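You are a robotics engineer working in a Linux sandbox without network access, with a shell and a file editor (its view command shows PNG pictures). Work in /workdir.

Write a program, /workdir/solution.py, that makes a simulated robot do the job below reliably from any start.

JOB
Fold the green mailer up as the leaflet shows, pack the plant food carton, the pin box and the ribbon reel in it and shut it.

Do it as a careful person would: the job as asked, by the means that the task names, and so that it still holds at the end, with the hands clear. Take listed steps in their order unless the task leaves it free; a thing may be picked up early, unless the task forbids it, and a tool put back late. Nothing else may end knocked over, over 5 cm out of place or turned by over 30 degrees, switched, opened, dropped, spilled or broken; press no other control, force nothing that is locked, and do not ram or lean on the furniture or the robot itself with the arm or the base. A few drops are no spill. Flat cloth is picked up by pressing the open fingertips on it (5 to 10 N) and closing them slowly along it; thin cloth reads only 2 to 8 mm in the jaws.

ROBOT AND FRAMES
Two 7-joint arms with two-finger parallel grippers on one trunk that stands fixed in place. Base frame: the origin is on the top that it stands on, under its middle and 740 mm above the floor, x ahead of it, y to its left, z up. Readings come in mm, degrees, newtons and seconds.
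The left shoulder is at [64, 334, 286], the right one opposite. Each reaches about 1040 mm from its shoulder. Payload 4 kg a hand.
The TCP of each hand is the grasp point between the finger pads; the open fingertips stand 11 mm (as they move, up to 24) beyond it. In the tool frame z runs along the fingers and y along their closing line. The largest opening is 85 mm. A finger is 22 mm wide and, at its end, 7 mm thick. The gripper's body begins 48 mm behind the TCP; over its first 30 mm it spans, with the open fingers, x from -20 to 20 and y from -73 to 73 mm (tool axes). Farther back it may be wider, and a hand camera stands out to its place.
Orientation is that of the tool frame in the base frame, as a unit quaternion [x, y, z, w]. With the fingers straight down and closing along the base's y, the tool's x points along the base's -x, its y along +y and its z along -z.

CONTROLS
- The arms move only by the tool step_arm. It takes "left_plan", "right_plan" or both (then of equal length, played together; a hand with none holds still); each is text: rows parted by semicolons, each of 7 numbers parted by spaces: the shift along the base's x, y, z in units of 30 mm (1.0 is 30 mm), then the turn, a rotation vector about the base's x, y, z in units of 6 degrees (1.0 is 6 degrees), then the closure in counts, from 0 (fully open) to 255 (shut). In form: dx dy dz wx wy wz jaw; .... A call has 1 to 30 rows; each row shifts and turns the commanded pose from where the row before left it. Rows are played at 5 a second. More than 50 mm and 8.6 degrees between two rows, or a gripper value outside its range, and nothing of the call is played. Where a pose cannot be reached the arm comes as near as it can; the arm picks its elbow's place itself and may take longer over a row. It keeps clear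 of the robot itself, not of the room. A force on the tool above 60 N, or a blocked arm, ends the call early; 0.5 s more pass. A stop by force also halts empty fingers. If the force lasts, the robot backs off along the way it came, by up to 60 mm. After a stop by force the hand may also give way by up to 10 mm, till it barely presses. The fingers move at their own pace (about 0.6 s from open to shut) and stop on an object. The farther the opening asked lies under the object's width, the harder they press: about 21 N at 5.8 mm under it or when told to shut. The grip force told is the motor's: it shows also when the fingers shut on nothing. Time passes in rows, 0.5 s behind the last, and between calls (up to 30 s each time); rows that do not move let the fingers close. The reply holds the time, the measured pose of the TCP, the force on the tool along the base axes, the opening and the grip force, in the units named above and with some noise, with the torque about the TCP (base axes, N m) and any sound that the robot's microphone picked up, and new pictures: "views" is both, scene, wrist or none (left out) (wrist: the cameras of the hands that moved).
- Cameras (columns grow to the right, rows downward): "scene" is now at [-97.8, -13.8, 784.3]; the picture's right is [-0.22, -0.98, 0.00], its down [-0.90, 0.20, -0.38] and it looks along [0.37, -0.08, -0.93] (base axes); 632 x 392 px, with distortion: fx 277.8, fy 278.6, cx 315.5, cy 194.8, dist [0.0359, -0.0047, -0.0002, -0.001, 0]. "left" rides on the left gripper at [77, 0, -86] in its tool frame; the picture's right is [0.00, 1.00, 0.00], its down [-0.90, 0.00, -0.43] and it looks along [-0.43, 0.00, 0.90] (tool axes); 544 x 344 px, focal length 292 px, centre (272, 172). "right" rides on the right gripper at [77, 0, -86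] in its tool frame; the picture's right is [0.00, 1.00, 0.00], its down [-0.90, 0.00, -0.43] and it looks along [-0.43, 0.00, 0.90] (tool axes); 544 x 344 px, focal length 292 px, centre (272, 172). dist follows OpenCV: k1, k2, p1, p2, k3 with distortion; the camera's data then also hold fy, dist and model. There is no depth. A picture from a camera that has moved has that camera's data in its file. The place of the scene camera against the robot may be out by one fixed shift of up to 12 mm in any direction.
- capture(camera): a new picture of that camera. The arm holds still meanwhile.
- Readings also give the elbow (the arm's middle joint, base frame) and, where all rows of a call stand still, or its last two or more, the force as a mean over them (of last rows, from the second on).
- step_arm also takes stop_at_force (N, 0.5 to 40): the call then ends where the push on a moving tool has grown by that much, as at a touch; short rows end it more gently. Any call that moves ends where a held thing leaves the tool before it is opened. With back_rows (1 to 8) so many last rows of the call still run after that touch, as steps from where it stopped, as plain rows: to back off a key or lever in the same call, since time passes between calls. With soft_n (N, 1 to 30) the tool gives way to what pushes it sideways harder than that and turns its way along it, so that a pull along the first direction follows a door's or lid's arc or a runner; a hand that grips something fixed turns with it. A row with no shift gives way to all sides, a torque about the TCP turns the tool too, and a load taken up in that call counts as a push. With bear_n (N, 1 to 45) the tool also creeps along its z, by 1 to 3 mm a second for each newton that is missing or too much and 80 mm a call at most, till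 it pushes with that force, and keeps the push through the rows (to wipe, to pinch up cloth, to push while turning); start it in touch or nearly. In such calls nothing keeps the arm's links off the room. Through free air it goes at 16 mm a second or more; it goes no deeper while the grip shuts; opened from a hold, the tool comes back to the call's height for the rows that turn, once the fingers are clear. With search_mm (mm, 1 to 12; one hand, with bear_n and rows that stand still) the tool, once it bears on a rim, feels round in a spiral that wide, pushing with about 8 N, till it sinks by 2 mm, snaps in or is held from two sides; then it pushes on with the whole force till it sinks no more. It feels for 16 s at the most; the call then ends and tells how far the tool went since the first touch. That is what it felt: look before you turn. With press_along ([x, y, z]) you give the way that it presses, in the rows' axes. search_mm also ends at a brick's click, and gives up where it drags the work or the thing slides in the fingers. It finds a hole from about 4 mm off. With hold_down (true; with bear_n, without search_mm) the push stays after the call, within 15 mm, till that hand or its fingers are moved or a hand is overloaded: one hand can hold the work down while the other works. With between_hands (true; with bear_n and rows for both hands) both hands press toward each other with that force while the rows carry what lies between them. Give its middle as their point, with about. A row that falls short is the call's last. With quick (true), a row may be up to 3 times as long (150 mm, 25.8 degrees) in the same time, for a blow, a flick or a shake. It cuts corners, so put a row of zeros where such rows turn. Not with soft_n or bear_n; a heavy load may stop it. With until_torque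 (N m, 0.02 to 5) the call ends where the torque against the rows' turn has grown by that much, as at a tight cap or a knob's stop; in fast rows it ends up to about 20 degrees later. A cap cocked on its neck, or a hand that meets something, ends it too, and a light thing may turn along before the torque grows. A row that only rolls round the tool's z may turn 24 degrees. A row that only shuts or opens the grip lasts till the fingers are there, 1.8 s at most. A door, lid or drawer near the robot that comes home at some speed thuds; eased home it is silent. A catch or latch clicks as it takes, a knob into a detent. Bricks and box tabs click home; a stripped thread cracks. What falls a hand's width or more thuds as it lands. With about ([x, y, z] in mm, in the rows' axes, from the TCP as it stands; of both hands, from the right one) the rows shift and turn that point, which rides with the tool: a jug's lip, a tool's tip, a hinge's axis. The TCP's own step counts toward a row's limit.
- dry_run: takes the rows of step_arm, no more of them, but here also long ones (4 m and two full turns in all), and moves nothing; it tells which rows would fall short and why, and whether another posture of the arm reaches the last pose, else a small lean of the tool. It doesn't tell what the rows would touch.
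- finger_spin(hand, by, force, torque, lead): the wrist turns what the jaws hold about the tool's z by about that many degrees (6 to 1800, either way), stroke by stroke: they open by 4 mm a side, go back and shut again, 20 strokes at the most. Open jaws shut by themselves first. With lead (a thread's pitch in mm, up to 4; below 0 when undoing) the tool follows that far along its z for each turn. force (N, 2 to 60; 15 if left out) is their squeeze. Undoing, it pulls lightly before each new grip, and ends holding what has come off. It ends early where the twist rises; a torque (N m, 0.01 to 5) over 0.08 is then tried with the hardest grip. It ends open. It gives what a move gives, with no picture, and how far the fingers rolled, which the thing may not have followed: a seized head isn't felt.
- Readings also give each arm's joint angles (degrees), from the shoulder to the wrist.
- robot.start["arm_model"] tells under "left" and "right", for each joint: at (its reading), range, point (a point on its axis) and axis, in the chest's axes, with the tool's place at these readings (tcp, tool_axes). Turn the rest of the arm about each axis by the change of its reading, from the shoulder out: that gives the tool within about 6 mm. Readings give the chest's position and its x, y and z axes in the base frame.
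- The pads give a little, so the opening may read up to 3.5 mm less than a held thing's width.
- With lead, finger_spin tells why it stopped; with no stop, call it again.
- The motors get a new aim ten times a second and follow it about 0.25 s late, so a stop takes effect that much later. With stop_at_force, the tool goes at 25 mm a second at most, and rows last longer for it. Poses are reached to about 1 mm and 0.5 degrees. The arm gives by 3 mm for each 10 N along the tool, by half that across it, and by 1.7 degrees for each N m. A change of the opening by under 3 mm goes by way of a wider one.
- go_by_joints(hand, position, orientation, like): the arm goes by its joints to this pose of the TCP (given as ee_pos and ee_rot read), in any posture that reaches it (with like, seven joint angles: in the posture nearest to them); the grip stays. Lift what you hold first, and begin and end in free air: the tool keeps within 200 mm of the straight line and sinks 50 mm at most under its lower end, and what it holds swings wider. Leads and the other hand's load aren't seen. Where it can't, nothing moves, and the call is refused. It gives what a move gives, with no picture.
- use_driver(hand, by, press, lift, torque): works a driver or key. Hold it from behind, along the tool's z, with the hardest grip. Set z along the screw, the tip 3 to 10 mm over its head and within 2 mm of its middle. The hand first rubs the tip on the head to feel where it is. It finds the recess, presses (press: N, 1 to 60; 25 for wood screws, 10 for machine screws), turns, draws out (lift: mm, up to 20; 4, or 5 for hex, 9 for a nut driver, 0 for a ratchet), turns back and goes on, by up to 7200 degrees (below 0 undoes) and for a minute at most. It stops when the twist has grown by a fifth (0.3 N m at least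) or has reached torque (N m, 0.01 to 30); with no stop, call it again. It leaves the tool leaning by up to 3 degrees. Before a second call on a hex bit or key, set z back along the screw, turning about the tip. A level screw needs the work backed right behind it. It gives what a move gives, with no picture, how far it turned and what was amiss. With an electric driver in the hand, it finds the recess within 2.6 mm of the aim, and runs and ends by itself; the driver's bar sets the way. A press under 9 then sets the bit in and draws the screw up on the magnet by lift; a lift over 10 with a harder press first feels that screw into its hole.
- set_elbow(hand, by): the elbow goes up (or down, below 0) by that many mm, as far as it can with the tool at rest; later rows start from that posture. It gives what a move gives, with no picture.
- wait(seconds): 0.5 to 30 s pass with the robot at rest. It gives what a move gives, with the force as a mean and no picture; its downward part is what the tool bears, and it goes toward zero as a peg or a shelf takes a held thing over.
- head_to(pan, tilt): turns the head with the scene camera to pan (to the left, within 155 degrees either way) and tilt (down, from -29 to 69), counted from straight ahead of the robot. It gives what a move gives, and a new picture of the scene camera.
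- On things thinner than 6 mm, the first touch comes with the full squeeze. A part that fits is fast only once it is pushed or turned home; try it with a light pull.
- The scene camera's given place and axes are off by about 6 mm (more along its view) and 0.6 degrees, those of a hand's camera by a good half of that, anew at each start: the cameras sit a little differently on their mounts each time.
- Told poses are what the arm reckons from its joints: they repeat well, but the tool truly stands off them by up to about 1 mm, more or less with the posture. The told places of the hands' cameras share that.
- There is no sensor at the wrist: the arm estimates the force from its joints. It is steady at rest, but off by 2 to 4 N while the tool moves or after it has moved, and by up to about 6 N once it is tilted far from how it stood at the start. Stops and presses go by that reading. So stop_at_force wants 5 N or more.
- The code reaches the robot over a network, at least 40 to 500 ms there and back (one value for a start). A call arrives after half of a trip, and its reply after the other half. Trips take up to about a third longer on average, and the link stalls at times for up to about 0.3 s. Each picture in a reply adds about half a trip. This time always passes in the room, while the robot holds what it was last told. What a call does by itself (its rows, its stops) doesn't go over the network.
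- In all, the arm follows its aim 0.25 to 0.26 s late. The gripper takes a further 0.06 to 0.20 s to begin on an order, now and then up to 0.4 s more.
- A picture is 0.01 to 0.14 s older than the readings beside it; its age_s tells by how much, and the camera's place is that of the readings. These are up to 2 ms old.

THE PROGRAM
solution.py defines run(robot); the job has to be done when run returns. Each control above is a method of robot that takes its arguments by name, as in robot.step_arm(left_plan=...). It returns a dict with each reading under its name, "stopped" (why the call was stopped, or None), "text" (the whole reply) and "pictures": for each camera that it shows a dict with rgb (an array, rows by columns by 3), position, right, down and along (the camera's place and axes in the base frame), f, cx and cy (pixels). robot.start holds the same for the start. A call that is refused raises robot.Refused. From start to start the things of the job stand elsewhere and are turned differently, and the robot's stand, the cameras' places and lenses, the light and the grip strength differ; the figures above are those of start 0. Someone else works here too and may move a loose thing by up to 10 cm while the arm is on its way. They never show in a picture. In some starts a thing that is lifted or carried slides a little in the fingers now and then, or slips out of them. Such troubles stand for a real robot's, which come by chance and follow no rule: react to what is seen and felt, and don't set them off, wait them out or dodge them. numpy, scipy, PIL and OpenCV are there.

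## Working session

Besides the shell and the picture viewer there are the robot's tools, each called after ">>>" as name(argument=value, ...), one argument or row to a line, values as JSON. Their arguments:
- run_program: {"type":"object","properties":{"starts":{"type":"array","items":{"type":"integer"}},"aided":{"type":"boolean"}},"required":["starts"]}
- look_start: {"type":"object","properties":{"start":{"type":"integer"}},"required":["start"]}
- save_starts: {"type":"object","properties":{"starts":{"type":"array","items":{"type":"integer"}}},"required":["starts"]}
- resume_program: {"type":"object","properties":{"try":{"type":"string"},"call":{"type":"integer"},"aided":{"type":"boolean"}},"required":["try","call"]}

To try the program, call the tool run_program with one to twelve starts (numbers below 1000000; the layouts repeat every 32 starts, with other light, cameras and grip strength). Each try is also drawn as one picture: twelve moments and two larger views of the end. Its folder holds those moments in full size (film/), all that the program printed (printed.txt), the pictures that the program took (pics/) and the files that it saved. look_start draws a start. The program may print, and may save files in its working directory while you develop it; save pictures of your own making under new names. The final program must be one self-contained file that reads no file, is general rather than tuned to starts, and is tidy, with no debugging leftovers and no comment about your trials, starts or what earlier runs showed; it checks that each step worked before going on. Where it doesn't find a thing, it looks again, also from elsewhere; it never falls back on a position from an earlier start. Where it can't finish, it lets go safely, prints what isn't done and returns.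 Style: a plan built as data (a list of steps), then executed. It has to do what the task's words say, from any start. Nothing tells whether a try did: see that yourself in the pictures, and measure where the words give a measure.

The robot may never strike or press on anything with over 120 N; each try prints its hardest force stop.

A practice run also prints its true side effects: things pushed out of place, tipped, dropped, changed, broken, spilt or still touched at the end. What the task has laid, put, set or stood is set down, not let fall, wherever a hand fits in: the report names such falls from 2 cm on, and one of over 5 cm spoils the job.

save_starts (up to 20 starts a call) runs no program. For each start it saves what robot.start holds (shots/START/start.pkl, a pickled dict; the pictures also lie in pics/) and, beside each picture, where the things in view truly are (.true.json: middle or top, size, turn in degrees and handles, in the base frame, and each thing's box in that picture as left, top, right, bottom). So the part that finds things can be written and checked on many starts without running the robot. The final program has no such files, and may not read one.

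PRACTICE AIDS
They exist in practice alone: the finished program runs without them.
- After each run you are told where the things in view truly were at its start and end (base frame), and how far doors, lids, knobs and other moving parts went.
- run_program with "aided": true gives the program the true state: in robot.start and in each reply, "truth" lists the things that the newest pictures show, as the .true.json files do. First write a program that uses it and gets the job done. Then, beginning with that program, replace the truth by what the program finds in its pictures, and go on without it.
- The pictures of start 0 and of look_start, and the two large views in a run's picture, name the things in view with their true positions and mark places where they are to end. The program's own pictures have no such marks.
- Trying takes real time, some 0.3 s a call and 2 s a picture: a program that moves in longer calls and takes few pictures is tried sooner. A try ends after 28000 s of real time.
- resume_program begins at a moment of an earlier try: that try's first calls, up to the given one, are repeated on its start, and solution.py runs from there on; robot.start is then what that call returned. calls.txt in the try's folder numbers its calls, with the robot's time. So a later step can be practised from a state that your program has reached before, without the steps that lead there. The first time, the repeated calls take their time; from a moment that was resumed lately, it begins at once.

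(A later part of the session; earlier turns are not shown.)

>>> run_program(
  starts=[3334,3350,3332,3345,3336,3328,3330,3331,3335,3337,3338,3339],
)

```text
start 3334: the program ran to its end; ended at 887 s after 485 calls; force stops 0; side effects: none; picture: runs/068_start3334/film.png
truly, at the start (base frame, mm): green mailer middle [99.0, -161.0, 2.0], turned -88.0 degrees; plant food carton middle [53.0, 168.0, 8.0], turned -6.0 degrees; green mailer inside top [103.0, -161.0, 3.0], turned -88.0 degrees; pin box middle [348.0, -404.0, 8.0], turned 152.0 degrees; ribbon reel middle [233.0, -358.0, 8.0], turned -30.0 degrees; leaflet middle [554.0, -148.0, 133.0], turned -102.0 degrees; green mailer tuck flap middle [365.0, -152.0, 2.0], turned to -0.0 degrees (shut 90.0, open 0.0); green mailer left lid wing middle [276.0, -48.0, 2.0], turned to 0.0 degrees (shut 90.0, open 0.0); green mailer lid middle [279.0, -155.0, 2.0], turned to -0.0 degrees (shut 90.0, open 0.0); green mailer right lid wing middle [283.0, -263.0, 2.0], turned to 0.0 degrees (shut 90.0, open 0.0); tape roll middle [610.0, -600.0, 24.0], turned -90.0 degrees; green mailer back wall middle [190.0, -158.0, 2.0], turned to -0.0 degrees (shut 90.0, open 0.0); green mailer left back ear middle [185.0, -43.0, 2.0], turned to 0.0 degrees (shut 90.0, open 0.0); green mailer right inner wall middle [106.0, -364.0, 2.0], turned to 0.0 degrees (shut 90.0, open 0.0); green mailer right back ear middle [193.0, -273.0, 2.0], turned to 0.0 degrees (shut 90.0, open 0.0)
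truly, at the end (base frame, mm): green mailer middle [241.0, 30.0, 2.0], turned 90.0 degrees; envelope box middle [620.0, 300.0, 40.0], turned -96.0 degrees; tape roll middle [610.0, -600.0, 24.0], turned -90.0 degrees; leaflet middle [554.0, -148.0, 133.0], turned -102.0 degrees
truly, parts that move: green mailer tuck flap turns from 90 (shut) to 0 (open) degrees: -0 at the start, -0 to 114.6 on the way, 82.4 at the end; green mailer left lid wing turns from 90 (shut) to 0 (open) degrees: 0 at the start, 0 to 172 on the way, 93.8 at the end; green mailer lid turns from 90 (shut) to 0 (open) degrees: -0 at the start, -14.6 to 96.3 on the way, 96.2 at the end; green mailer right lid wing turns from 90 (shut) to 0 (open) degrees: 0 at the start, -2.1 to 172 on the way, 93.8 at the end; green mailer back wall turns from 90 (shut) to 0 (open) degrees: -0 at the start, -0 to 88.9 on the way, 83.9 at the end; green mailer left back ear turns from 90 (shut) to 0 (open) degrees: 0 at the start, 0 to 160.6 on the way, 89.5 at the end; green mailer right inner wall turns from 90 (shut) to 0 (open) degrees: 0 at the start, 0 to 125.3 on the way, 92.4 at the end; green mailer right back ear turns from 90 (shut) to 0 (open) degrees: 0 at the start, 0 to 159.6 on the way, 89.5 at the end
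make room on the bench: stopped in row 9 (right hand): the held thing left the tool; the commanded pose is now the measured one
make room on the bench: stopped in row 7 (right hand): the held thing left the tool; the commanded pose is now the measured one
The mailer is folded, packed and shut.

start 3350: the program ran to its end; ended at 715 s after 396 calls; force stops 0; side effects: none; picture: runs/068_start3350/film.png
truly, at the start (base frame, mm): green mailer middle [114.0, -156.0, 2.0], turned -82.0 degrees; plant food carton middle [150.0, 164.0, 8.0], turned -127.0 degrees; green mailer inside top [118.0, -156.0, 3.0], turned -82.0 degrees; pin box middle [327.0, -341.0, 8.0], turned -59.0 degrees; ribbon reel middle [225.0, -427.0, 8.0], turned -158.0 degrees; tape roll middle [610.0, -500.0, 24.0], turned -90.0 degrees; leaflet middle [569.0, -25.0, 133.0], turned -90.0 degrees; green mailer tuck flap middle [378.0, -119.0, 2.0], turned to -0.0 degrees (shut 90.0, open 0.0); green mailer left lid wing middle [278.0, -25.0, 2.0], turned to 0.0 degrees (shut 90.0, open 0.0); green mailer lid middle [293.0, -131.0, 2.0], turned to -0.0 degrees (shut 90.0, open 0.0); green mailer left back ear middle [187.0, -30.0, 2.0], turned to 0.0 degrees (shut 90.0, open 0.0); green mailer back wall middle [204.0, -143.0, 2.0], turned to -0.0 degrees (shut 90.0, open 0.0); green mailer right lid wing middle [307.0, -238.0, 2.0], turned to 0.0 degrees (shut 90.0, open 0.0); green mailer right back ear middle [219.0, -258.0, 2.0], turned to 0.0 degrees (shut 90.0, open 0.0); green mailer left outer wall middle [96.0, -29.0, 2.0], turned to -0.0 degrees (shut 90.0, open 0.0); green mailer left wall top middle [91.0, 8.0, 2.0], turned to 0.0 degrees (shut 90.0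, open 0.0)
truly, at the end (base frame, mm): green mailer middle [243.0, 32.0, 2.0], turned 91.0 degrees; plant food carton middle [243.0, 32.0, 11.0], turned 1.0 degrees; green mailer inside top [239.0, 32.0, 3.0], turned 91.0 degrees; pin box middle [282.0, -127.0, 8.0], turned 0.0 degrees; ribbon reel middle [308.0, -458.0, 8.0], turned -178.0 degrees; envelope box middle [620.0, 400.0, 40.0], turned -96.0 degrees; tape roll middle [610.0, -500.0, 24.0], turned -90.0 degrees
truly, parts that move: green mailer tuck flap turns from 90 (shut) to 0 (open) degrees: -0 at the start, -0 to 0.3 on the way, 0.2 at the end; green mailer left lid wing turns from 90 (shut) to 0 (open) degrees: 0 at the start, 0 to 0.8 on the way, 0.6 at the end; green mailer lid turns from 90 (shut) to 0 (open) degrees: -0 at the start, -0.4 to -0 on the way, -0.3 at the end; green mailer left back ear turns from 90 (shut) to 0 (open) degrees: 0 at the start, 0 to 158.8 on the way, 89.5 at the end; green mailer back wall turns from 90 (shut) to 0 (open) degrees: -0 at the start, -0 to 88.6 on the way, 84 at the end; green mailer right lid wing turns from 90 (shut) to 0 (open) degrees: 0 at the start, -1.5 to 0.5 on the way, -1.3 at the end; green mailer right back ear turns from 90 (shut) to 0 (open) degrees: 0 at the start, 0 to 160.2 on the way, 89.5 at the end; green mailer left outer wall turns from 90 (shut) to 0 (open) degrees: -0 at the start, -0.1 to 90.4 on the way, 89.6 at the end
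make room on the bench: stopped in row 17 (left hand): the held thing left the tool; the commanded pose is now the measured one
pack the pin box: stopped in row 22 (right hand): the held thing left the tool; the commanded pose is now the measured one
pack the pin box: a finger landed on the pin box
pack the pin box: a finger landed on the pin box
pack the pin box: a finger landed on the pin box
Not done: pack the pin box; pack the ribbon reel; fold the first wing in; fold the second wing in; press the side walls home; fold the tuck flap; shut the lid; take the hands away

start 3332: the program ran to its end; ended at 775 s after 452 calls; force stops 0; side effects: none; picture: runs/068_start3332/film.png
truly, at the start (base frame, mm): green mailer middle [77.0, 152.0, 2.0], turned -86.0 degrees; plant food carton middle [274.0, 437.0, 8.0], turned 3.0 degrees; green mailer inside top [81.0, 153.0, 3.0], turned -86.0 degrees; pin box middle [16.0, -197.0, 8.0], turned -39.0 degrees; ribbon reel middle [221.0, -61.0, 8.0], turned -45.0 degrees; green mailer right lid wing middle [263.0, 56.0, 2.0], turned to 0.0 degrees (shut 90.0, open 0.0); green mailer tuck flap middle [343.0, 169.0, 2.0], turned to -0.0 degrees (shut 90.0, open 0.0); green mailer lid middle [257.0, 164.0, 2.0], turned to -0.0 degrees (shut 90.0, open 0.0); green mailer right back ear middle [173.0, 43.0, 2.0], turned to 0.0 degrees (shut 90.0, open 0.0); leaflet middle [522.0, 275.0, 133.0], turned -83.0 degrees; envelope box middle [570.0, 650.0, 40.0], turned -96.0 degrees; green mailer back wall middle [168.0, 158.0, 2.0], turned to -0.0 degrees (shut 90.0, open 0.0); green mailer left lid wing middle [250.0, 271.0, 2.0], turned to 0.0 degrees (shut 90.0, open 0.0); green mailer right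 wall top middle [87.0, -13.0, 2.0], turned to 0.0 degrees (shut 90.0, open 0.0); green mailer right outer wall middle [85.0, 25.0, 2.0], turned to -0.0 degrees (shut 90.0, open 0.0); green mailer right inner wall middle [89.0, -50.0, 2.0], turned to 0.0 degrees (shut 90.0, open 0.0)
truly, at the end (base frame, mm): green mailer middle [238.0, 28.0, 2.0], turned 93.0 degrees; leaflet middle [522.0, 275.0, 133.0], turned -83.0 degrees; envelope box middle [570.0, 650.0, 40.0], turned -96.0 degrees; tape roll middle [560.0, -250.0, 24.0], turned -90.0 degrees
truly, parts that move: green mailer right lid wing turns from 90 (shut) to 0 (open) degrees: 0 at the start, -2.8 to 172 on the way, 93.8 at the end; green mailer tuck flap turns from 90 (shut) to 0 (open) degrees: -0 at the start, -0 to 120.8 on the way, 86.7 at the end; green mailer lid turns from 90 (shut) to 0 (open) degrees: -0 at the start, -14.4 to 92.5 on the way, 92.5 at the end; green mailer right back ear turns from 90 (shut) to 0 (open) degrees: 0 at the start, 0 to 159.4 on the way, 89.5 at the end; green mailer back wall turns from 90 (shut) to 0 (open) degrees: -0 at the start, -0 to 89.7 on the way, 88.2 at the end; green mailer left lid wing turns from 90 (shut) to 0 (open) degrees: 0 at the start, 0 to 172 on the way, 93.8 at the end; green mailer right wall top turns from 90 (shut) to 0 (open) degrees: 0 at the start, 0 to 91.1 on the way, 87.2 at the end; green mailer right outer wall turns from 90 (shut) to 0 (open) degrees: -0 at the start, -0.1 to 90.4 on the way, 89.6 at the end
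The mailer is folded, packed and shut.

start 3345: the program ran to its end; ended at 844 s after 417 calls; force stops 0; side effects: none; picture: runs/068_start3345/film.png
truly, at the start (base frame, mm): green mailer middle [121.0, 165.0, 2.0], turned -79.0 degrees; green mailer inside top [125.0, 165.0, 3.0], turned -79.0 degrees; pin box middle [127.0, -145.0, 8.0], turned 154.0 degrees; ribbon reel middle [292.0, -12.0, 8.0], turned -77.0 degrees; leaflet middle [524.0, 152.0, 133.0], turned -93.0 degrees; green mailer right lid wing middle [319.0, 95.0, 2.0], turned to 0.0 degrees (shut 90.0, open 0.0); green mailer right back ear middle [231.0, 69.0, 2.0], turned to 0.0 degrees (shut 90.0, open 0.0); green mailer tuck flap middle [382.0, 217.0, 2.0], turned to -0.0 degrees (shut 90.0, open 0.0); green mailer lid middle [298.0, 200.0, 2.0], turned to -0.0 degrees (shut 90.0, open 0.0); green mailer back wall middle [210.0, 183.0, 2.0], turned to -0.0 degrees (shut 90.0, open 0.0); green mailer right wall top middle [154.0, 2.0, 2.0], turned to 0.0 degrees (shut 90.0, open 0.0); green mailer right outer wall middle [146.0, 39.0, 2.0], turned to -0.0 degrees (shut 90.0, open 0.0); green mailer right inner wall middle [161.0, -35.0, 2.0], turned to 0.0 degrees (shut 90.0, open 0.0); green mailer left lid wing middle [276.0, 306.0, 2.0], turned to 0.0 degrees (shut 90.0, open 0.0); envelope box middle [620.0, 700.0, 40.0], turned -96.0 degrees; green mailer left back ear middle [186.0, 295.0, 2.0], turned to 0.0 degrees (shut 90.0, open 0.0)
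truly, at the end (base frame, mm): green mailer middle [245.0, 32.0, 2.0], turned 91.0 degrees; leaflet middle [524.0, 152.0, 133.0], turned -93.0 degrees
truly, parts that move: green mailer right lid wing turns from 90 (shut) to 0 (open) degrees: 0 at the start, -1.4 to 172 on the way, 94.8 at the end; green mailer right back ear turns from 90 (shut) to 0 (open) degrees: 0 at the start, 0 to 159.5 on the way, 89.5 at the end; green mailer tuck flap turns from 90 (shut) to 0 (open) degrees: -0 at the start, -0 to 116.3 on the way, 82.7 at the end; green mailer lid turns from 90 (shut) to 0 (open) degrees: -0 at the start, -14.8 to 96 on the way, 96 at the end; green mailer back wall turns from 90 (shut) to 0 (open) degrees: -0 at the start, -0 to 89.1 on the way, 84 at the end; green mailer right wall top turns from 90 (shut) to 0 (open) degrees: 0 at the start, 0 to 89.4 on the way, 85 at the end; green mailer right outer wall turns from 90 (shut) to 0 (open) degrees: -0 at the start, -0.1 to 90.4 on the way, 89.6 at the end; green mailer right inner wall turns from 90 (shut) to 0 (open) degrees: 0 at the start, 0 to 125.5 on the way, 94.4 at the end
The mailer is folded, packed and shut.

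start 3336: the program ran to its end; ended at 841 s after 427 calls; force stops 0; side effects: none; picture: runs/068_start3336/film.png
truly, at the start (base frame, mm): green mailer middle [122.0, -160.0, 2.0], turned -99.0 degrees; plant food carton middle [177.0, 154.0, 8.0], turned -5.0 degrees; green mailer inside top [126.0, -161.0, 3.0], turned -99.0 degrees; pin box middle [198.0, -422.0, 8.0], turned -63.0 degrees; ribbon reel middle [86.0, -553.0, 8.0], turned 118.0 degrees; tape roll middle [610.0, -600.0, 24.0], turned -90.0 degrees; green mailer left lid wing middle [317.0, -82.0, 2.0], turned to 0.0 degrees (shut 90.0, open 0.0); green mailer left back ear middle [229.0, -61.0, 2.0], turned to 0.0 degrees (shut 90.0, open 0.0); green mailer tuck flap middle [385.0, -202.0, 2.0], turned to -0.0 degrees (shut 90.0, open 0.0); green mailer lid middle [301.0, -189.0, 2.0], turned to -0.0 degrees (shut 90.0, open 0.0); leaflet middle [527.0, -270.0, 133.0], turned -109.0 degrees; green mailer back wall middle [212.0, -174.0, 2.0], turned to -0.0 degrees (shut 90.0, open 0.0); green mailer left wall top middle [148.0, 4.0, 2.0], turned to 0.0 degrees (shut 90.0, open 0.0); green mailer left inner wall middle [154.0, 40.0, 2.0], turned to 0.0 degrees (shut 90.0, open 0.0); green mailer left outer wall middle [143.0, -34.0, 2.0], turned to -0.0 degrees (shut 90.0, open 0.0); green mailer right lid wing middle [284.0, -295.0, 2.0], turned to 0.0 degrees (shut 90.0, open 0.0)
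truly, at the end (base frame, mm): green mailer middle [241.0, 33.0, 2.0], turned 90.0 degrees; leaflet middle [527.0, -270.0, 133.0], turned -109.0 degrees; envelope box middle [620.0, 300.0, 40.0], turned -96.0 degrees; tape roll middle [610.0, -600.0, 24.0], turned -90.0 degrees
truly, parts that move: green mailer left lid wing turns from 90 (shut) to 0 (open) degrees: 0 at the start, 0 to 172 on the way, 94.7 at the end; green mailer left back ear turns from 90 (shut) to 0 (open) degrees: 0 at the start, 0 to 159.9 on the way, 89.5 at the end; green mailer tuck flap turns from 90 (shut) to 0 (open) degrees: -0 at the start, -0 to 110.5 on the way, 83.7 at the end; green mailer lid turns from 90 (shut) to 0 (open) degrees: -0 at the start, -16 to 95.1 on the way, 95.1 at the end; green mailer back wall turns from 90 (shut) to 0 (open) degrees: -0 at the start, -0.1 to 88.2 on the way, 85.2 at the end; green mailer left wall top turns from 90 (shut) to 0 (open) degrees: 0 at the start, 0 to 95 on the way, 93.7 at the end; green mailer left inner wall turns from 90 (shut) to 0 (open) degrees: 0 at the start, 0 to 125.1 on the way, 85.7 at the end; green mailer left outer wall turns from 90 (shut) to 0 (open) degrees: -0 at the start, -0.1 to 90.5 on the way, 89.6 at the end
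The mailer is folded, packed and shut.

start 3328: the program ran to its end; ended at 691 s after 404 calls; force stops 0; side effects: none; picture: runs/068_start3328/film.png
truly, at the start (base frame, mm): green mailer middle [242.0, -137.0, 2.0], turned 128.0 degrees; plant food carton middle [234.0, -528.0, 8.0], turned -173.0 degrees; green mailer inside top [239.0, -140.0, 3.0], turned 128.0 degrees; pin box middle [308.0, 91.0, 8.0], turned -49.0 degrees; ribbon reel middle [144.0, 170.0, 8.0], turned 125.0 degrees; green mailer left inner wall middle [368.0, -297.0, 2.0], turned to 0.0 degrees (shut 90.0, open 0.0); green mailer left wall top middle [345.0, -267.0, 2.0], turned to 0.0 degrees (shut 90.0, open 0.0); green mailer left outer wall middle [321.0, -238.0, 2.0], turned to -0.0 degrees (shut 90.0, open 0.0); green mailer front wall middle [313.0, -81.0, 2.0], turned to 0.0 degrees (shut 90.0, open 0.0); green mailer left front ear middle [384.0, -172.0, 2.0], turned to -0.0 degrees (shut 90.0, open 0.0); green mailer left back ear middle [243.0, -283.0, 2.0], turned to 0.0 degrees (shut 90.0, open 0.0); green mailer right front ear middle [241.0, 9.0, 2.0], turned to -0.0 degrees (shut 90.0, open 0.0)
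truly, at the end (base frame, mm): green mailer middle [245.0, 31.0, 2.0], turned 91.0 degrees
truly, parts that move: green mailer left inner wall turns from 90 (shut) to 0 (open) degrees: 0 at the start, 0 to 124.8 on the way, 88.8 at the end; green mailer left wall top turns from 90 (shut) to 0 (open) degrees: 0 at the start, 0 to 90.8 on the way, 90.6 at the end; green mailer left outer wall turns from 90 (shut) to 0 (open) degrees: -0 at the start, -0.1 to 90.5 on the way, 89.6 at the end; green mailer front wall turns from 90 (shut) to 0 (open) degrees: 0 at the start, 0 to 145.6 on the way, 86.1 at the end; green mailer left front ear turns from 90 (shut) to 0 (open) degrees: -0 at the start, -25 to 159.9 on the way, 89.5 at the end; green mailer left back ear turns from 90 (shut) to 0 (open) degrees: 0 at the start, 0 to 161.3 on the way, 89.5 at the end; green mailer right front ear turns from 90 (shut) to 0 (open) degrees: -0 at the start, -25 to 159.6 on the way, 89.5 at the end; green mailer right inner wall turns from 90 (shut) to 0 (open) degrees: 0 at the start, 0 to 125 on the way, 95.6 at the end
The mailer is folded, packed and shut.

start 3330: the program ran to its end; ended at 692 s after 396 calls; force stops 0; side effects: none; picture: runs/068_start3330/film.png
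truly, at the start (base frame, mm): green mailer middle [226.0, -25.0, 2.0], turned 108.0 degrees; plant food carton middle [264.0, -346.0, 8.0], turned 118.0 degrees; green mailer inside top [223.0, -26.0, 3.0], turned 108.0 degrees; pin box middle [206.0, 395.0, 8.0], turned 125.0 degrees; ribbon reel middle [217.0, 263.0, 8.0], turned 122.0 degrees; green mailer left front ear middle [347.0, -108.0, 2.0], turned to -0.0 degrees (shut 90.0, open 0.0); green mailer front wall middle [313.0, 3.0, 2.0], turned to 0.0 degrees (shut 90.0, open 0.0); green mailer left outer wall middle [265.0, -147.0, 2.0], turned to -0.0 degrees (shut 90.0, open 0.0); green mailer left wall top middle [276.0, -183.0, 2.0], turned to 0.0 degrees (shut 90.0, open 0.0); green mailer left inner wall middle [288.0, -218.0, 2.0], turned to 0.0 degrees (shut 90.0, open 0.0); green mailer right front ear middle [277.0, 112.0, 2.0], turned to -0.0 degrees (shut 90.0, open 0.0); green mailer left back ear middle [176.0, -161.0, 2.0], turned to 0.0 degrees (shut 90.0, open 0.0); green mailer right inner wall middle [165.0, 169.0, 2.0], turned to 0.0 degrees (shut 90.0, open 0.0); green mailer right wall top middle [176.0, 133.0, 2.0], turned to 0.0 degrees (shut 90.0, open 0.0); green mailer back wall middle [139.0, -52.0, 2.0], turned to -0.0 degrees (shut 90.0, open 0.0); green mailer right outer wall middle [188.0, 97.0, 2.0], turned to -0.0 degrees (shut 90.0, open 0.0)
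truly, at the end (base frame, mm): green mailer middle [242.0, 30.0, 2.0], turned 93.0 degrees
truly, parts that move: green mailer left front ear turns from 90 (shut) to 0 (open) degrees: -0 at the start, -24.7 to 159.9 on the way, 89.5 at the end; green mailer front wall turns from 90 (shut) to 0 (open) degrees: 0 at the start, 0 to 145.5 on the way, 86.2 at the end; green mailer left outer wall turns from 90 (shut) to 0 (open) degrees: -0 at the start, -0.1 to 90.5 on the way, 89.6 at the end; green mailer left wall top turns from 90 (shut) to 0 (open) degrees: 0 at the start, 0 to 90.7 on the way, 90 at the end; green mailer left inner wall turns from 90 (shut) to 0 (open) degrees: 0 at the start, 0 to 125 on the way, 89.4 at the end; green mailer right front ear turns from 90 (shut) to 0 (open) degrees: -0 at the start, -24.7 to 159.4 on the way, 89.5 at the end; green mailer left back ear turns from 90 (shut) to 0 (open) degrees: 0 at the start, 0 to 160.4 on the way, 89.5 at the end; green mailer right inner wall turns from 90 (shut) to 0 (open) degrees: 0 at the start, 0 to 126.4 on the way, 91.2 at the end
The mailer is folded, packed and shut.

start 3331: the program ran to its end; ended at 738 s after 409 calls; force stops 0; side effects: none; picture: runs/068_start3331/film.png
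truly, at the start (base frame, mm): green mailer middle [254.0, -255.0, 2.0], turned 96.0 degrees; plant food carton middle [80.0, -550.0, 8.0], turned 147.0 degrees; green mailer inside top [250.0, -255.0, 3.0], turned 96.0 degrees; pin box middle [266.0, 106.0, 8.0], turned -128.0 degrees; ribbon reel middle [22.0, 128.0, 8.0], turned -20.0 degrees; green mailer left front ear middle [356.0, -360.0, 2.0], turned to -0.0 degrees (shut 90.0, open 0.0); green mailer left inner wall middle [276.0, -457.0, 2.0], turned to 0.0 degrees (shut 90.0, open 0.0); green mailer left wall top middle [272.0, -420.0, 2.0], turned to 0.0 degrees (shut 90.0, open 0.0); green mailer left outer wall middle [268.0, -382.0, 2.0], turned to -0.0 degrees (shut 90.0, open 0.0); green mailer front wall middle [345.0, -245.0, 2.0], turned to -0.0 degrees (shut 90.0, open 0.0); green mailer right front ear middle [331.0, -131.0, 2.0], turned to -0.0 degrees (shut 90.0, open 0.0); green mailer left back ear middle [177.0, -379.0, 2.0], turned to 0.0 degrees (shut 90.0, open 0.0); green mailer right wall top middle [237.0, -90.0, 2.0], turned to 0.0 degrees (shut 90.0, open 0.0); green mailer right outer wall middle [241.0, -128.0, 2.0], turned to -0.0 degrees (shut 90.0, open 0.0); green mailer right inner wall middle [233.0, -53.0, 2.0], turned to 0.0 degrees (shut 90.0, open 0.0); green mailer back wall middle [164.0, -265.0, 2.0], turned to -0.0 degrees (shut 90.0, open 0.0)
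truly, at the end (base frame, mm): green mailer middle [242.0, 29.0, 2.0], turned 91.0 degrees
truly, parts that move: green mailer left front ear turns from 90 (shut) to 0 (open) degrees: -0 at the start, -25.1 to 159.9 on the way, 89.5 at the end; green mailer left inner wall turns from 90 (shut) to 0 (open) degrees: 0 at the start, 0 to 121.7 on the way, 89 at the end; green mailer left wall top turns from 90 (shut) to 0 (open) degrees: 0 at the start, 0 to 91.1 on the way, 90.4 at the end; green mailer left outer wall turns from 90 (shut) to 0 (open) degrees: -0 at the start, -0.1 to 90.5 on the way, 89.6 at the end; green mailer front wall turns from 90 (shut) to 0 (open) degrees: -0 at the start, -0 to 145.6 on the way, 86.3 at the end; green mailer right front ear turns from 90 (shut) to 0 (open) degrees: -0 at the start, -25.1 to 160.4 on the way, 89.5 at the end; green mailer left back ear turns from 90 (shut) to 0 (open) degrees: 0 at the start, 0 to 160.2 on the way, 89.5 at the end; green mailer right wall top turns from 90 (shut) to 0 (open) degrees: 0 at the start, 0 to 91 on the way, 86.1 at the end
The mailer is folded, packed and shut.

start 3335: the program ran to its end; ended at 894 s after 473 calls; force stops 0; side effects: none; picture: runs/068_start3335/film.png
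truly, at the start (base frame, mm): green mailer middle [114.0, 164.0, 2.0], turned -112.0 degrees; green mailer inside top [118.0, 162.0, 3.0], turned -112.0 degrees; pin box middle [125.0, -137.0, 8.0], turned 157.0 degrees; ribbon reel middle [326.0, -138.0, 8.0], turned -125.0 degrees; green mailer tuck flap middle [361.0, 63.0, 2.0], turned to -0.0 degrees (shut 90.0, open 0.0); green mailer lid middle [281.0, 95.0, 2.0], turned to -0.0 degrees (shut 90.0, open 0.0); green mailer right lid wing middle [240.0, -4.0, 2.0], turned to 0.0 degrees (shut 90.0, open 0.0); leaflet middle [517.0, 369.0, 133.0], turned -75.0 degrees; green mailer left lid wing middle [322.0, 195.0, 2.0], turned to 0.0 degrees (shut 90.0, open 0.0); green mailer back wall middle [199.0, 129.0, 2.0], turned to -0.0 degrees (shut 90.0, open 0.0); green mailer right back ear middle [154.0, 23.0, 2.0], turned to 0.0 degrees (shut 90.0, open 0.0); green mailer left back ear middle [241.0, 236.0, 2.0], turned to 0.0 degrees (shut 90.0, open 0.0); tape roll middle [610.0, -200.0, 24.0], turned -90.0 degrees; envelope box middle [620.0, 700.0, 40.0], turned -96.0 degrees; green mailer left inner wall middle [191.0, 352.0, 2.0], turned to 0.0 degrees (shut 90.0, open 0.0); green mailer right outer wall middle [66.0, 45.0, 2.0], turned to -0.0 degrees (shut 90.0, open 0.0)
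truly, at the end (base frame, mm): green mailer middle [243.0, 32.0, 2.0], turned 91.0 degrees; leaflet middle [517.0, 369.0, 133.0], turned -75.0 degrees
truly, parts that move: green mailer tuck flap turns from 90 (shut) to 0 (open) degrees: -0 at the start, -0 to 108.8 on the way, 82.5 at the end; green mailer lid turns from 90 (shut) to 0 (open) degrees: -0 at the start, -14.9 to 96.1 on the way, 96.1 at the end; green mailer right lid wing turns from 90 (shut) to 0 (open) degrees: 0 at the start, -1.6 to 172 on the way, 94.3 at the end; green mailer left lid wing turns from 90 (shut) to 0 (open) degrees: 0 at the start, 0 to 172 on the way, 94.3 at the end; green mailer back wall turns from 90 (shut) to 0 (open) degrees: -0 at the start, -0 to 89 on the way, 84 at the end; green mailer right back ear turns from 90 (shut) to 0 (open) degrees: 0 at the start, 0 to 159.2 on the way, 89.5 at the end; green mailer left back ear turns from 90 (shut) to 0 (open) degrees: 0 at the start, 0 to 160.2 on the way, 89.5 at the end; green mailer left inner wall turns from 90 (shut) to 0 (open) degrees: 0 at the start, 0 to 125 on the way, 91.2 at the end
pack the plant food carton: stopped in row 17 (left hand): the held thing left the tool; the commanded pose is now the measured one
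The mailer is folded, packed and shut.

start 3337: the program ran to its end; ended at 687 s after 420 calls; force stops 0; side effects: none; picture: runs/068_start3337/film.png
truly, at the start (base frame, mm): green mailer middle [233.0, -23.0, 2.0], turned 109.0 degrees; plant food carton middle [260.0, -382.0, 8.0], turned -154.0 degrees; green mailer inside top [230.0, -25.0, 3.0], turned 109.0 degrees; pin box middle [35.0, 201.0, 8.0], turned 176.0 degrees; ribbon reel middle [164.0, 289.0, 8.0], turned 128.0 degrees; green mailer left front ear middle [356.0, -103.0, 2.0], turned to -0.0 degrees (shut 90.0, open 0.0); green mailer left inner wall middle [299.0, -216.0, 2.0], turned to 0.0 degrees (shut 90.0, open 0.0); green mailer left wall top middle [287.0, -180.0, 2.0], turned to 0.0 degrees (shut 90.0, open 0.0); green mailer left outer wall middle [275.0, -144.0, 2.0], turned to -0.0 degrees (shut 90.0, open 0.0); green mailer right front ear middle [281.0, 115.0, 2.0], turned to -0.0 degrees (shut 90.0, open 0.0); green mailer front wall middle [319.0, 6.0, 2.0], turned to 0.0 degrees (shut 90.0, open 0.0); green mailer left back ear middle [186.0, -161.0, 2.0], turned to 0.0 degrees (shut 90.0, open 0.0); green mailer right wall top middle [180.0, 133.0, 2.0], turned to 0.0 degrees (shut 90.0, open 0.0); green mailer right inner wall middle [168.0, 169.0, 2.0], turned to 0.0 degrees (shut 90.0, open 0.0); green mailer right outer wall middle [192.0, 98.0, 2.0], turned to -0.0 degrees (shut 90.0, open 0.0); green mailer back wall middle [147.0, -53.0, 2.0], turned to -0.0 degrees (shut 90.0, open 0.0)
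truly, at the end (base frame, mm): green mailer middle [243.0, 31.0, 2.0], turned 90.0 degrees
truly, parts that move: green mailer left front ear turns from 90 (shut) to 0 (open) degrees: -0 at the start, -25.8 to 160 on the way, 89.5 at the end; green mailer left inner wall turns from 90 (shut) to 0 (open) degrees: 0 at the start, 0 to 124.4 on the way, 86.1 at the end; green mailer left wall top turns from 90 (shut) to 0 (open) degrees: 0 at the start, 0 to 94.4 on the way, 93.3 at the end; green mailer left outer wall turns from 90 (shut) to 0 (open) degrees: -0 at the start, -0.1 to 90.4 on the way, 89.6 at the end; green mailer right front ear turns from 90 (shut) to 0 (open) degrees: -0 at the start, -25.8 to 160.9 on the way, 89.5 at the end; green mailer front wall turns from 90 (shut) to 0 (open) degrees: 0 at the start, 0 to 145.9 on the way, 86 at the end; green mailer left back ear turns from 90 (shut) to 0 (open) degrees: 0 at the start, 0 to 159.7 on the way, 89.5 at the end; green mailer right wall top turns from 90 (shut) to 0 (open) degrees: 0 at the start, 0 to 92 on the way, 87 at the end
fold the back wall up: the back wall did not come up
The mailer is folded, packed and shut.

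start 3338: the program ran to its end; ended at 758 s after 489 calls; force stops 0; side effects: none; picture: runs/068_start3338/film.png
truly, at the start (base frame, mm): green mailer middle [128.0, 156.0, 2.0], turned -78.0 degrees; plant food carton middle [315.0, 410.0, 8.0], turned 126.0 degrees; green mailer inside top [132.0, 157.0, 3.0], turned -78.0 degrees; pin box middle [138.0, -167.0, 8.0], turned -108.0 degrees; ribbon reel middle [288.0, -129.0, 8.0], turned 87.0 degrees; green mailer right lid wing middle [327.0, 88.0, 2.0], turned to 0.0 degrees (shut 90.0, open 0.0); leaflet middle [565.0, 136.0, 133.0], turned -107.0 degrees; green mailer right back ear middle [240.0, 62.0, 2.0], turned to 0.0 degrees (shut 90.0, open 0.0); green mailer lid middle [305.0, 194.0, 2.0], turned to -0.0 degrees (shut 90.0, open 0.0); green mailer right inner wall middle [171.0, -43.0, 2.0], turned to 0.0 degrees (shut 90.0, open 0.0); green mailer tuck flap middle [389.0, 212.0, 2.0], turned to -0.0 degrees (shut 90.0, open 0.0); green mailer right wall top middle [163.0, -6.0, 2.0], turned to 0.0 degrees (shut 90.0, open 0.0); green mailer right outer wall middle [155.0, 31.0, 2.0], turned to -0.0 degrees (shut 90.0, open 0.0); green mailer back wall middle [218.0, 175.0, 2.0], turned to -0.0 degrees (shut 90.0, open 0.0); green mailer left lid wing middle [282.0, 299.0, 2.0], turned to 0.0 degrees (shut 90.0, open 0.0); envelope box middle [620.0, 600.0, 40.0], turned -96.0 degrees
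truly, at the end (base frame, mm): green mailer middle [242.0, 32.0, 2.0], turned 91.0 degrees; envelope box middle [620.0, 600.0, 40.0], turned -96.0 degrees; tape roll middle [610.0, -300.0, 24.0], turned -90.0 degrees
truly, parts that move: green mailer right lid wing turns from 90 (shut) to 0 (open) degrees: 0 at the start, 0 to 172 on the way, 93.6 at the end; green mailer right back ear turns from 90 (shut) to 0 (open) degrees: 0 at the start, 0 to 160 on the way, 89.5 at the end; green mailer lid turns from 90 (shut) to 0 (open) degrees: -0 at the start, -13.8 to 95.4 on the way, 95.4 at the end; green mailer right inner wall turns from 90 (shut) to 0 (open) degrees: 0 at the start, 0 to 126.2 on the way, 94.5 at the end; green mailer tuck flap turns from 90 (shut) to 0 (open) degrees: -0 at the start, -0 to 109.1 on the way, 83.3 at the end; green mailer right wall top turns from 90 (shut) to 0 (open) degrees: 0 at the start, -1.7 to 87.9 on the way, 84.9 at the end; green mailer right outer wall turns from 90 (shut) to 0 (open) degrees: -0 at the start, -0.1 to 90.5 on the way, 89.6 at the end; green mailer back wall turns from 90 (shut) to 0 (open) degrees: -0 at the start, -0 to 87.3 on the way, 84.6 at the end
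make room on the bench: the hand could not get at the pin box
The mailer is folded, packed and shut.

start 3339: the program ran to its end; ended at 825 s after 413 calls; force stops 0; side effects: none; picture: runs/068_start3339/film.png
truly, at the start (base frame, mm): green mailer middle [193.0, -280.0, 2.0], turned -84.0 degrees; plant food carton middle [301.0, 16.0, 8.0], turned 66.0 degrees; green mailer inside top [197.0, -280.0, 3.0], turned -84.0 degrees; pin box middle [110.0, -693.0, 8.0], turned 158.0 degrees; ribbon reel middle [149.0, -580.0, 8.0], turned -171.0 degrees; leaflet middle [596.0, -365.0, 133.0], turned -95.0 degrees; green mailer right lid wing middle [384.0, -367.0, 2.0], turned to 0.0 degrees (shut 90.0, open 0.0); green mailer left lid wing middle [360.0, -153.0, 2.0], turned to 0.0 degrees (shut 90.0, open 0.0); green mailer left back ear middle [270.0, -156.0, 2.0], turned to 0.0 degrees (shut 90.0, open 0.0); green mailer right back ear middle [295.0, -385.0, 2.0], turned to 0.0 degrees (shut 90.0, open 0.0); green mailer left inner wall middle [171.0, -78.0, 2.0], turned to 0.0 degrees (shut 90.0, open 0.0); green mailer left wall top middle [175.0, -115.0, 2.0], turned to 0.0 degrees (shut 90.0, open 0.0); green mailer tuck flap middle [458.0, -251.0, 2.0], turned to -0.0 degrees (shut 90.0, open 0.0); green mailer right inner wall middle [216.0, -482.0, 2.0], turned to 0.0 degrees (shut 90.0, open 0.0); green mailer lid middle [373.0, -260.0, 2.0], turned to -0.0 degrees (shut 90.0, open 0.0); green mailer left outer wall middle [179.0, -153.0, 2.0], turned to -0.0 degrees (shut 90.0, open 0.0)
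truly, at the end (base frame, mm): green mailer middle [242.0, 32.0, 2.0], turned 92.0 degrees; leaflet middle [596.0, -365.0, 133.0], turned -95.0 degrees
truly, parts that move: green mailer right lid wing turns from 90 (shut) to 0 (open) degrees: 0 at the start, -2.1 to 172 on the way, 94.3 at the end; green mailer left lid wing turns from 90 (shut) to 0 (open) degrees: 0 at the start, 0 to 172 on the way, 94.4 at the end; green mailer left back ear turns from 90 (shut) to 0 (open) degrees: 0 at the start, 0 to 159.9 on the way, 89.5 at the end; green mailer right back ear turns from 90 (shut) to 0 (open) degrees: 0 at the start, 0 to 158.8 on the way, 89.5 at the end; green mailer left inner wall turns from 90 (shut) to 0 (open) degrees: 0 at the start, 0 to 124.3 on the way, 91.2 at the end; green mailer left wall top turns from 90 (shut) to 0 (open) degrees: 0 at the start, -0.1 to 89.3 on the way, 88.2 at the end; green mailer tuck flap turns from 90 (shut) to 0 (open) degrees: -0 at the start, -0 to 118.4 on the way, 86.2 at the end; green mailer right inner wall turns from 90 (shut) to 0 (open) degrees: 0 at the start, 0 to 125.9 on the way, 92.6 at the end
The mailer is folded, packed and shut.
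```

```bash
cd /workdir; ls runs | tail -30; ls runs/068_start3350; cat runs/068_start3350/printed.txt | tail -40; tail -40 runs/068_start3350/calls.txt | cut -c1-260
```

```text
061_start3201
062_start3201
063_start3201
064_start3201
065_start3201
066_start3201
067_start3297
067_start3301
067_start3317
067_start3318
067_start3320
067_start3321
067_start3322
067_start3323
067_start3324
067_start3325
067_start3326
067_start3327
068_start3328
068_start3330
068_start3331
068_start3332
068_start3334
068_start3335
068_start3336
068_start3337
068_start3338
068_start3339
068_start3345
068_start3350
calls.txt
film
film.png
pics
printed.txt
solution.py
make room on the bench: stopped in row 17 (left hand): the held thing left the tool; the commanded pose is now the measured one
pack the pin box: stopped in row 22 (right hand): the held thing left the tool; the commanded pose is now the measured one
pack the pin box: a finger landed on the pin box
pack the pin box: a finger landed on the pin box
pack the pin box: a finger landed on the pin box
Not done: pack the pin box; pack the ribbon reel; fold the first wing in; fold the second wing in; press the side walls home; fold the tuck flap; shut the lid; take the hands away
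357 649.8 s capture
358 651.5 s step_arm
359 651.6 s capture
360 653.1 s step_arm
361 654.3 s wait
362 655.8 s step_arm
363 658.8 s step_arm
364 662.0 s step_arm
365 663.6 s go_by_joints
366 663.8 s capture
367 664.1 s capture
368 664.5 s capture
369 672.8 s step_arm
370 673.0 s dry_run
371 674.5 s step_arm
372 674.9 s capture
373 676.5 s step_arm
374 676.7 s capture
375 678.0 s step_arm
376 679.2 s wait
377 680.7 s step_arm
378 683.7 s step_arm
379 686.9 s step_arm
380 687.1 s capture
381 687.4 s capture
382 687.7 s capture
383 696.0 s step_arm
384 696.3 s dry_run
385 697.8 s step_arm
386 698.0 s capture
387 699.6 s step_arm
388 699.9 s capture
389 701.3 s step_arm
390 702.5 s wait
391 704.1 s step_arm
392 707.1 s step_arm
393 708.3 s wait
394 709.9 s step_arm
395 711.4 s step_arm
396 715.3 s step_arm
```

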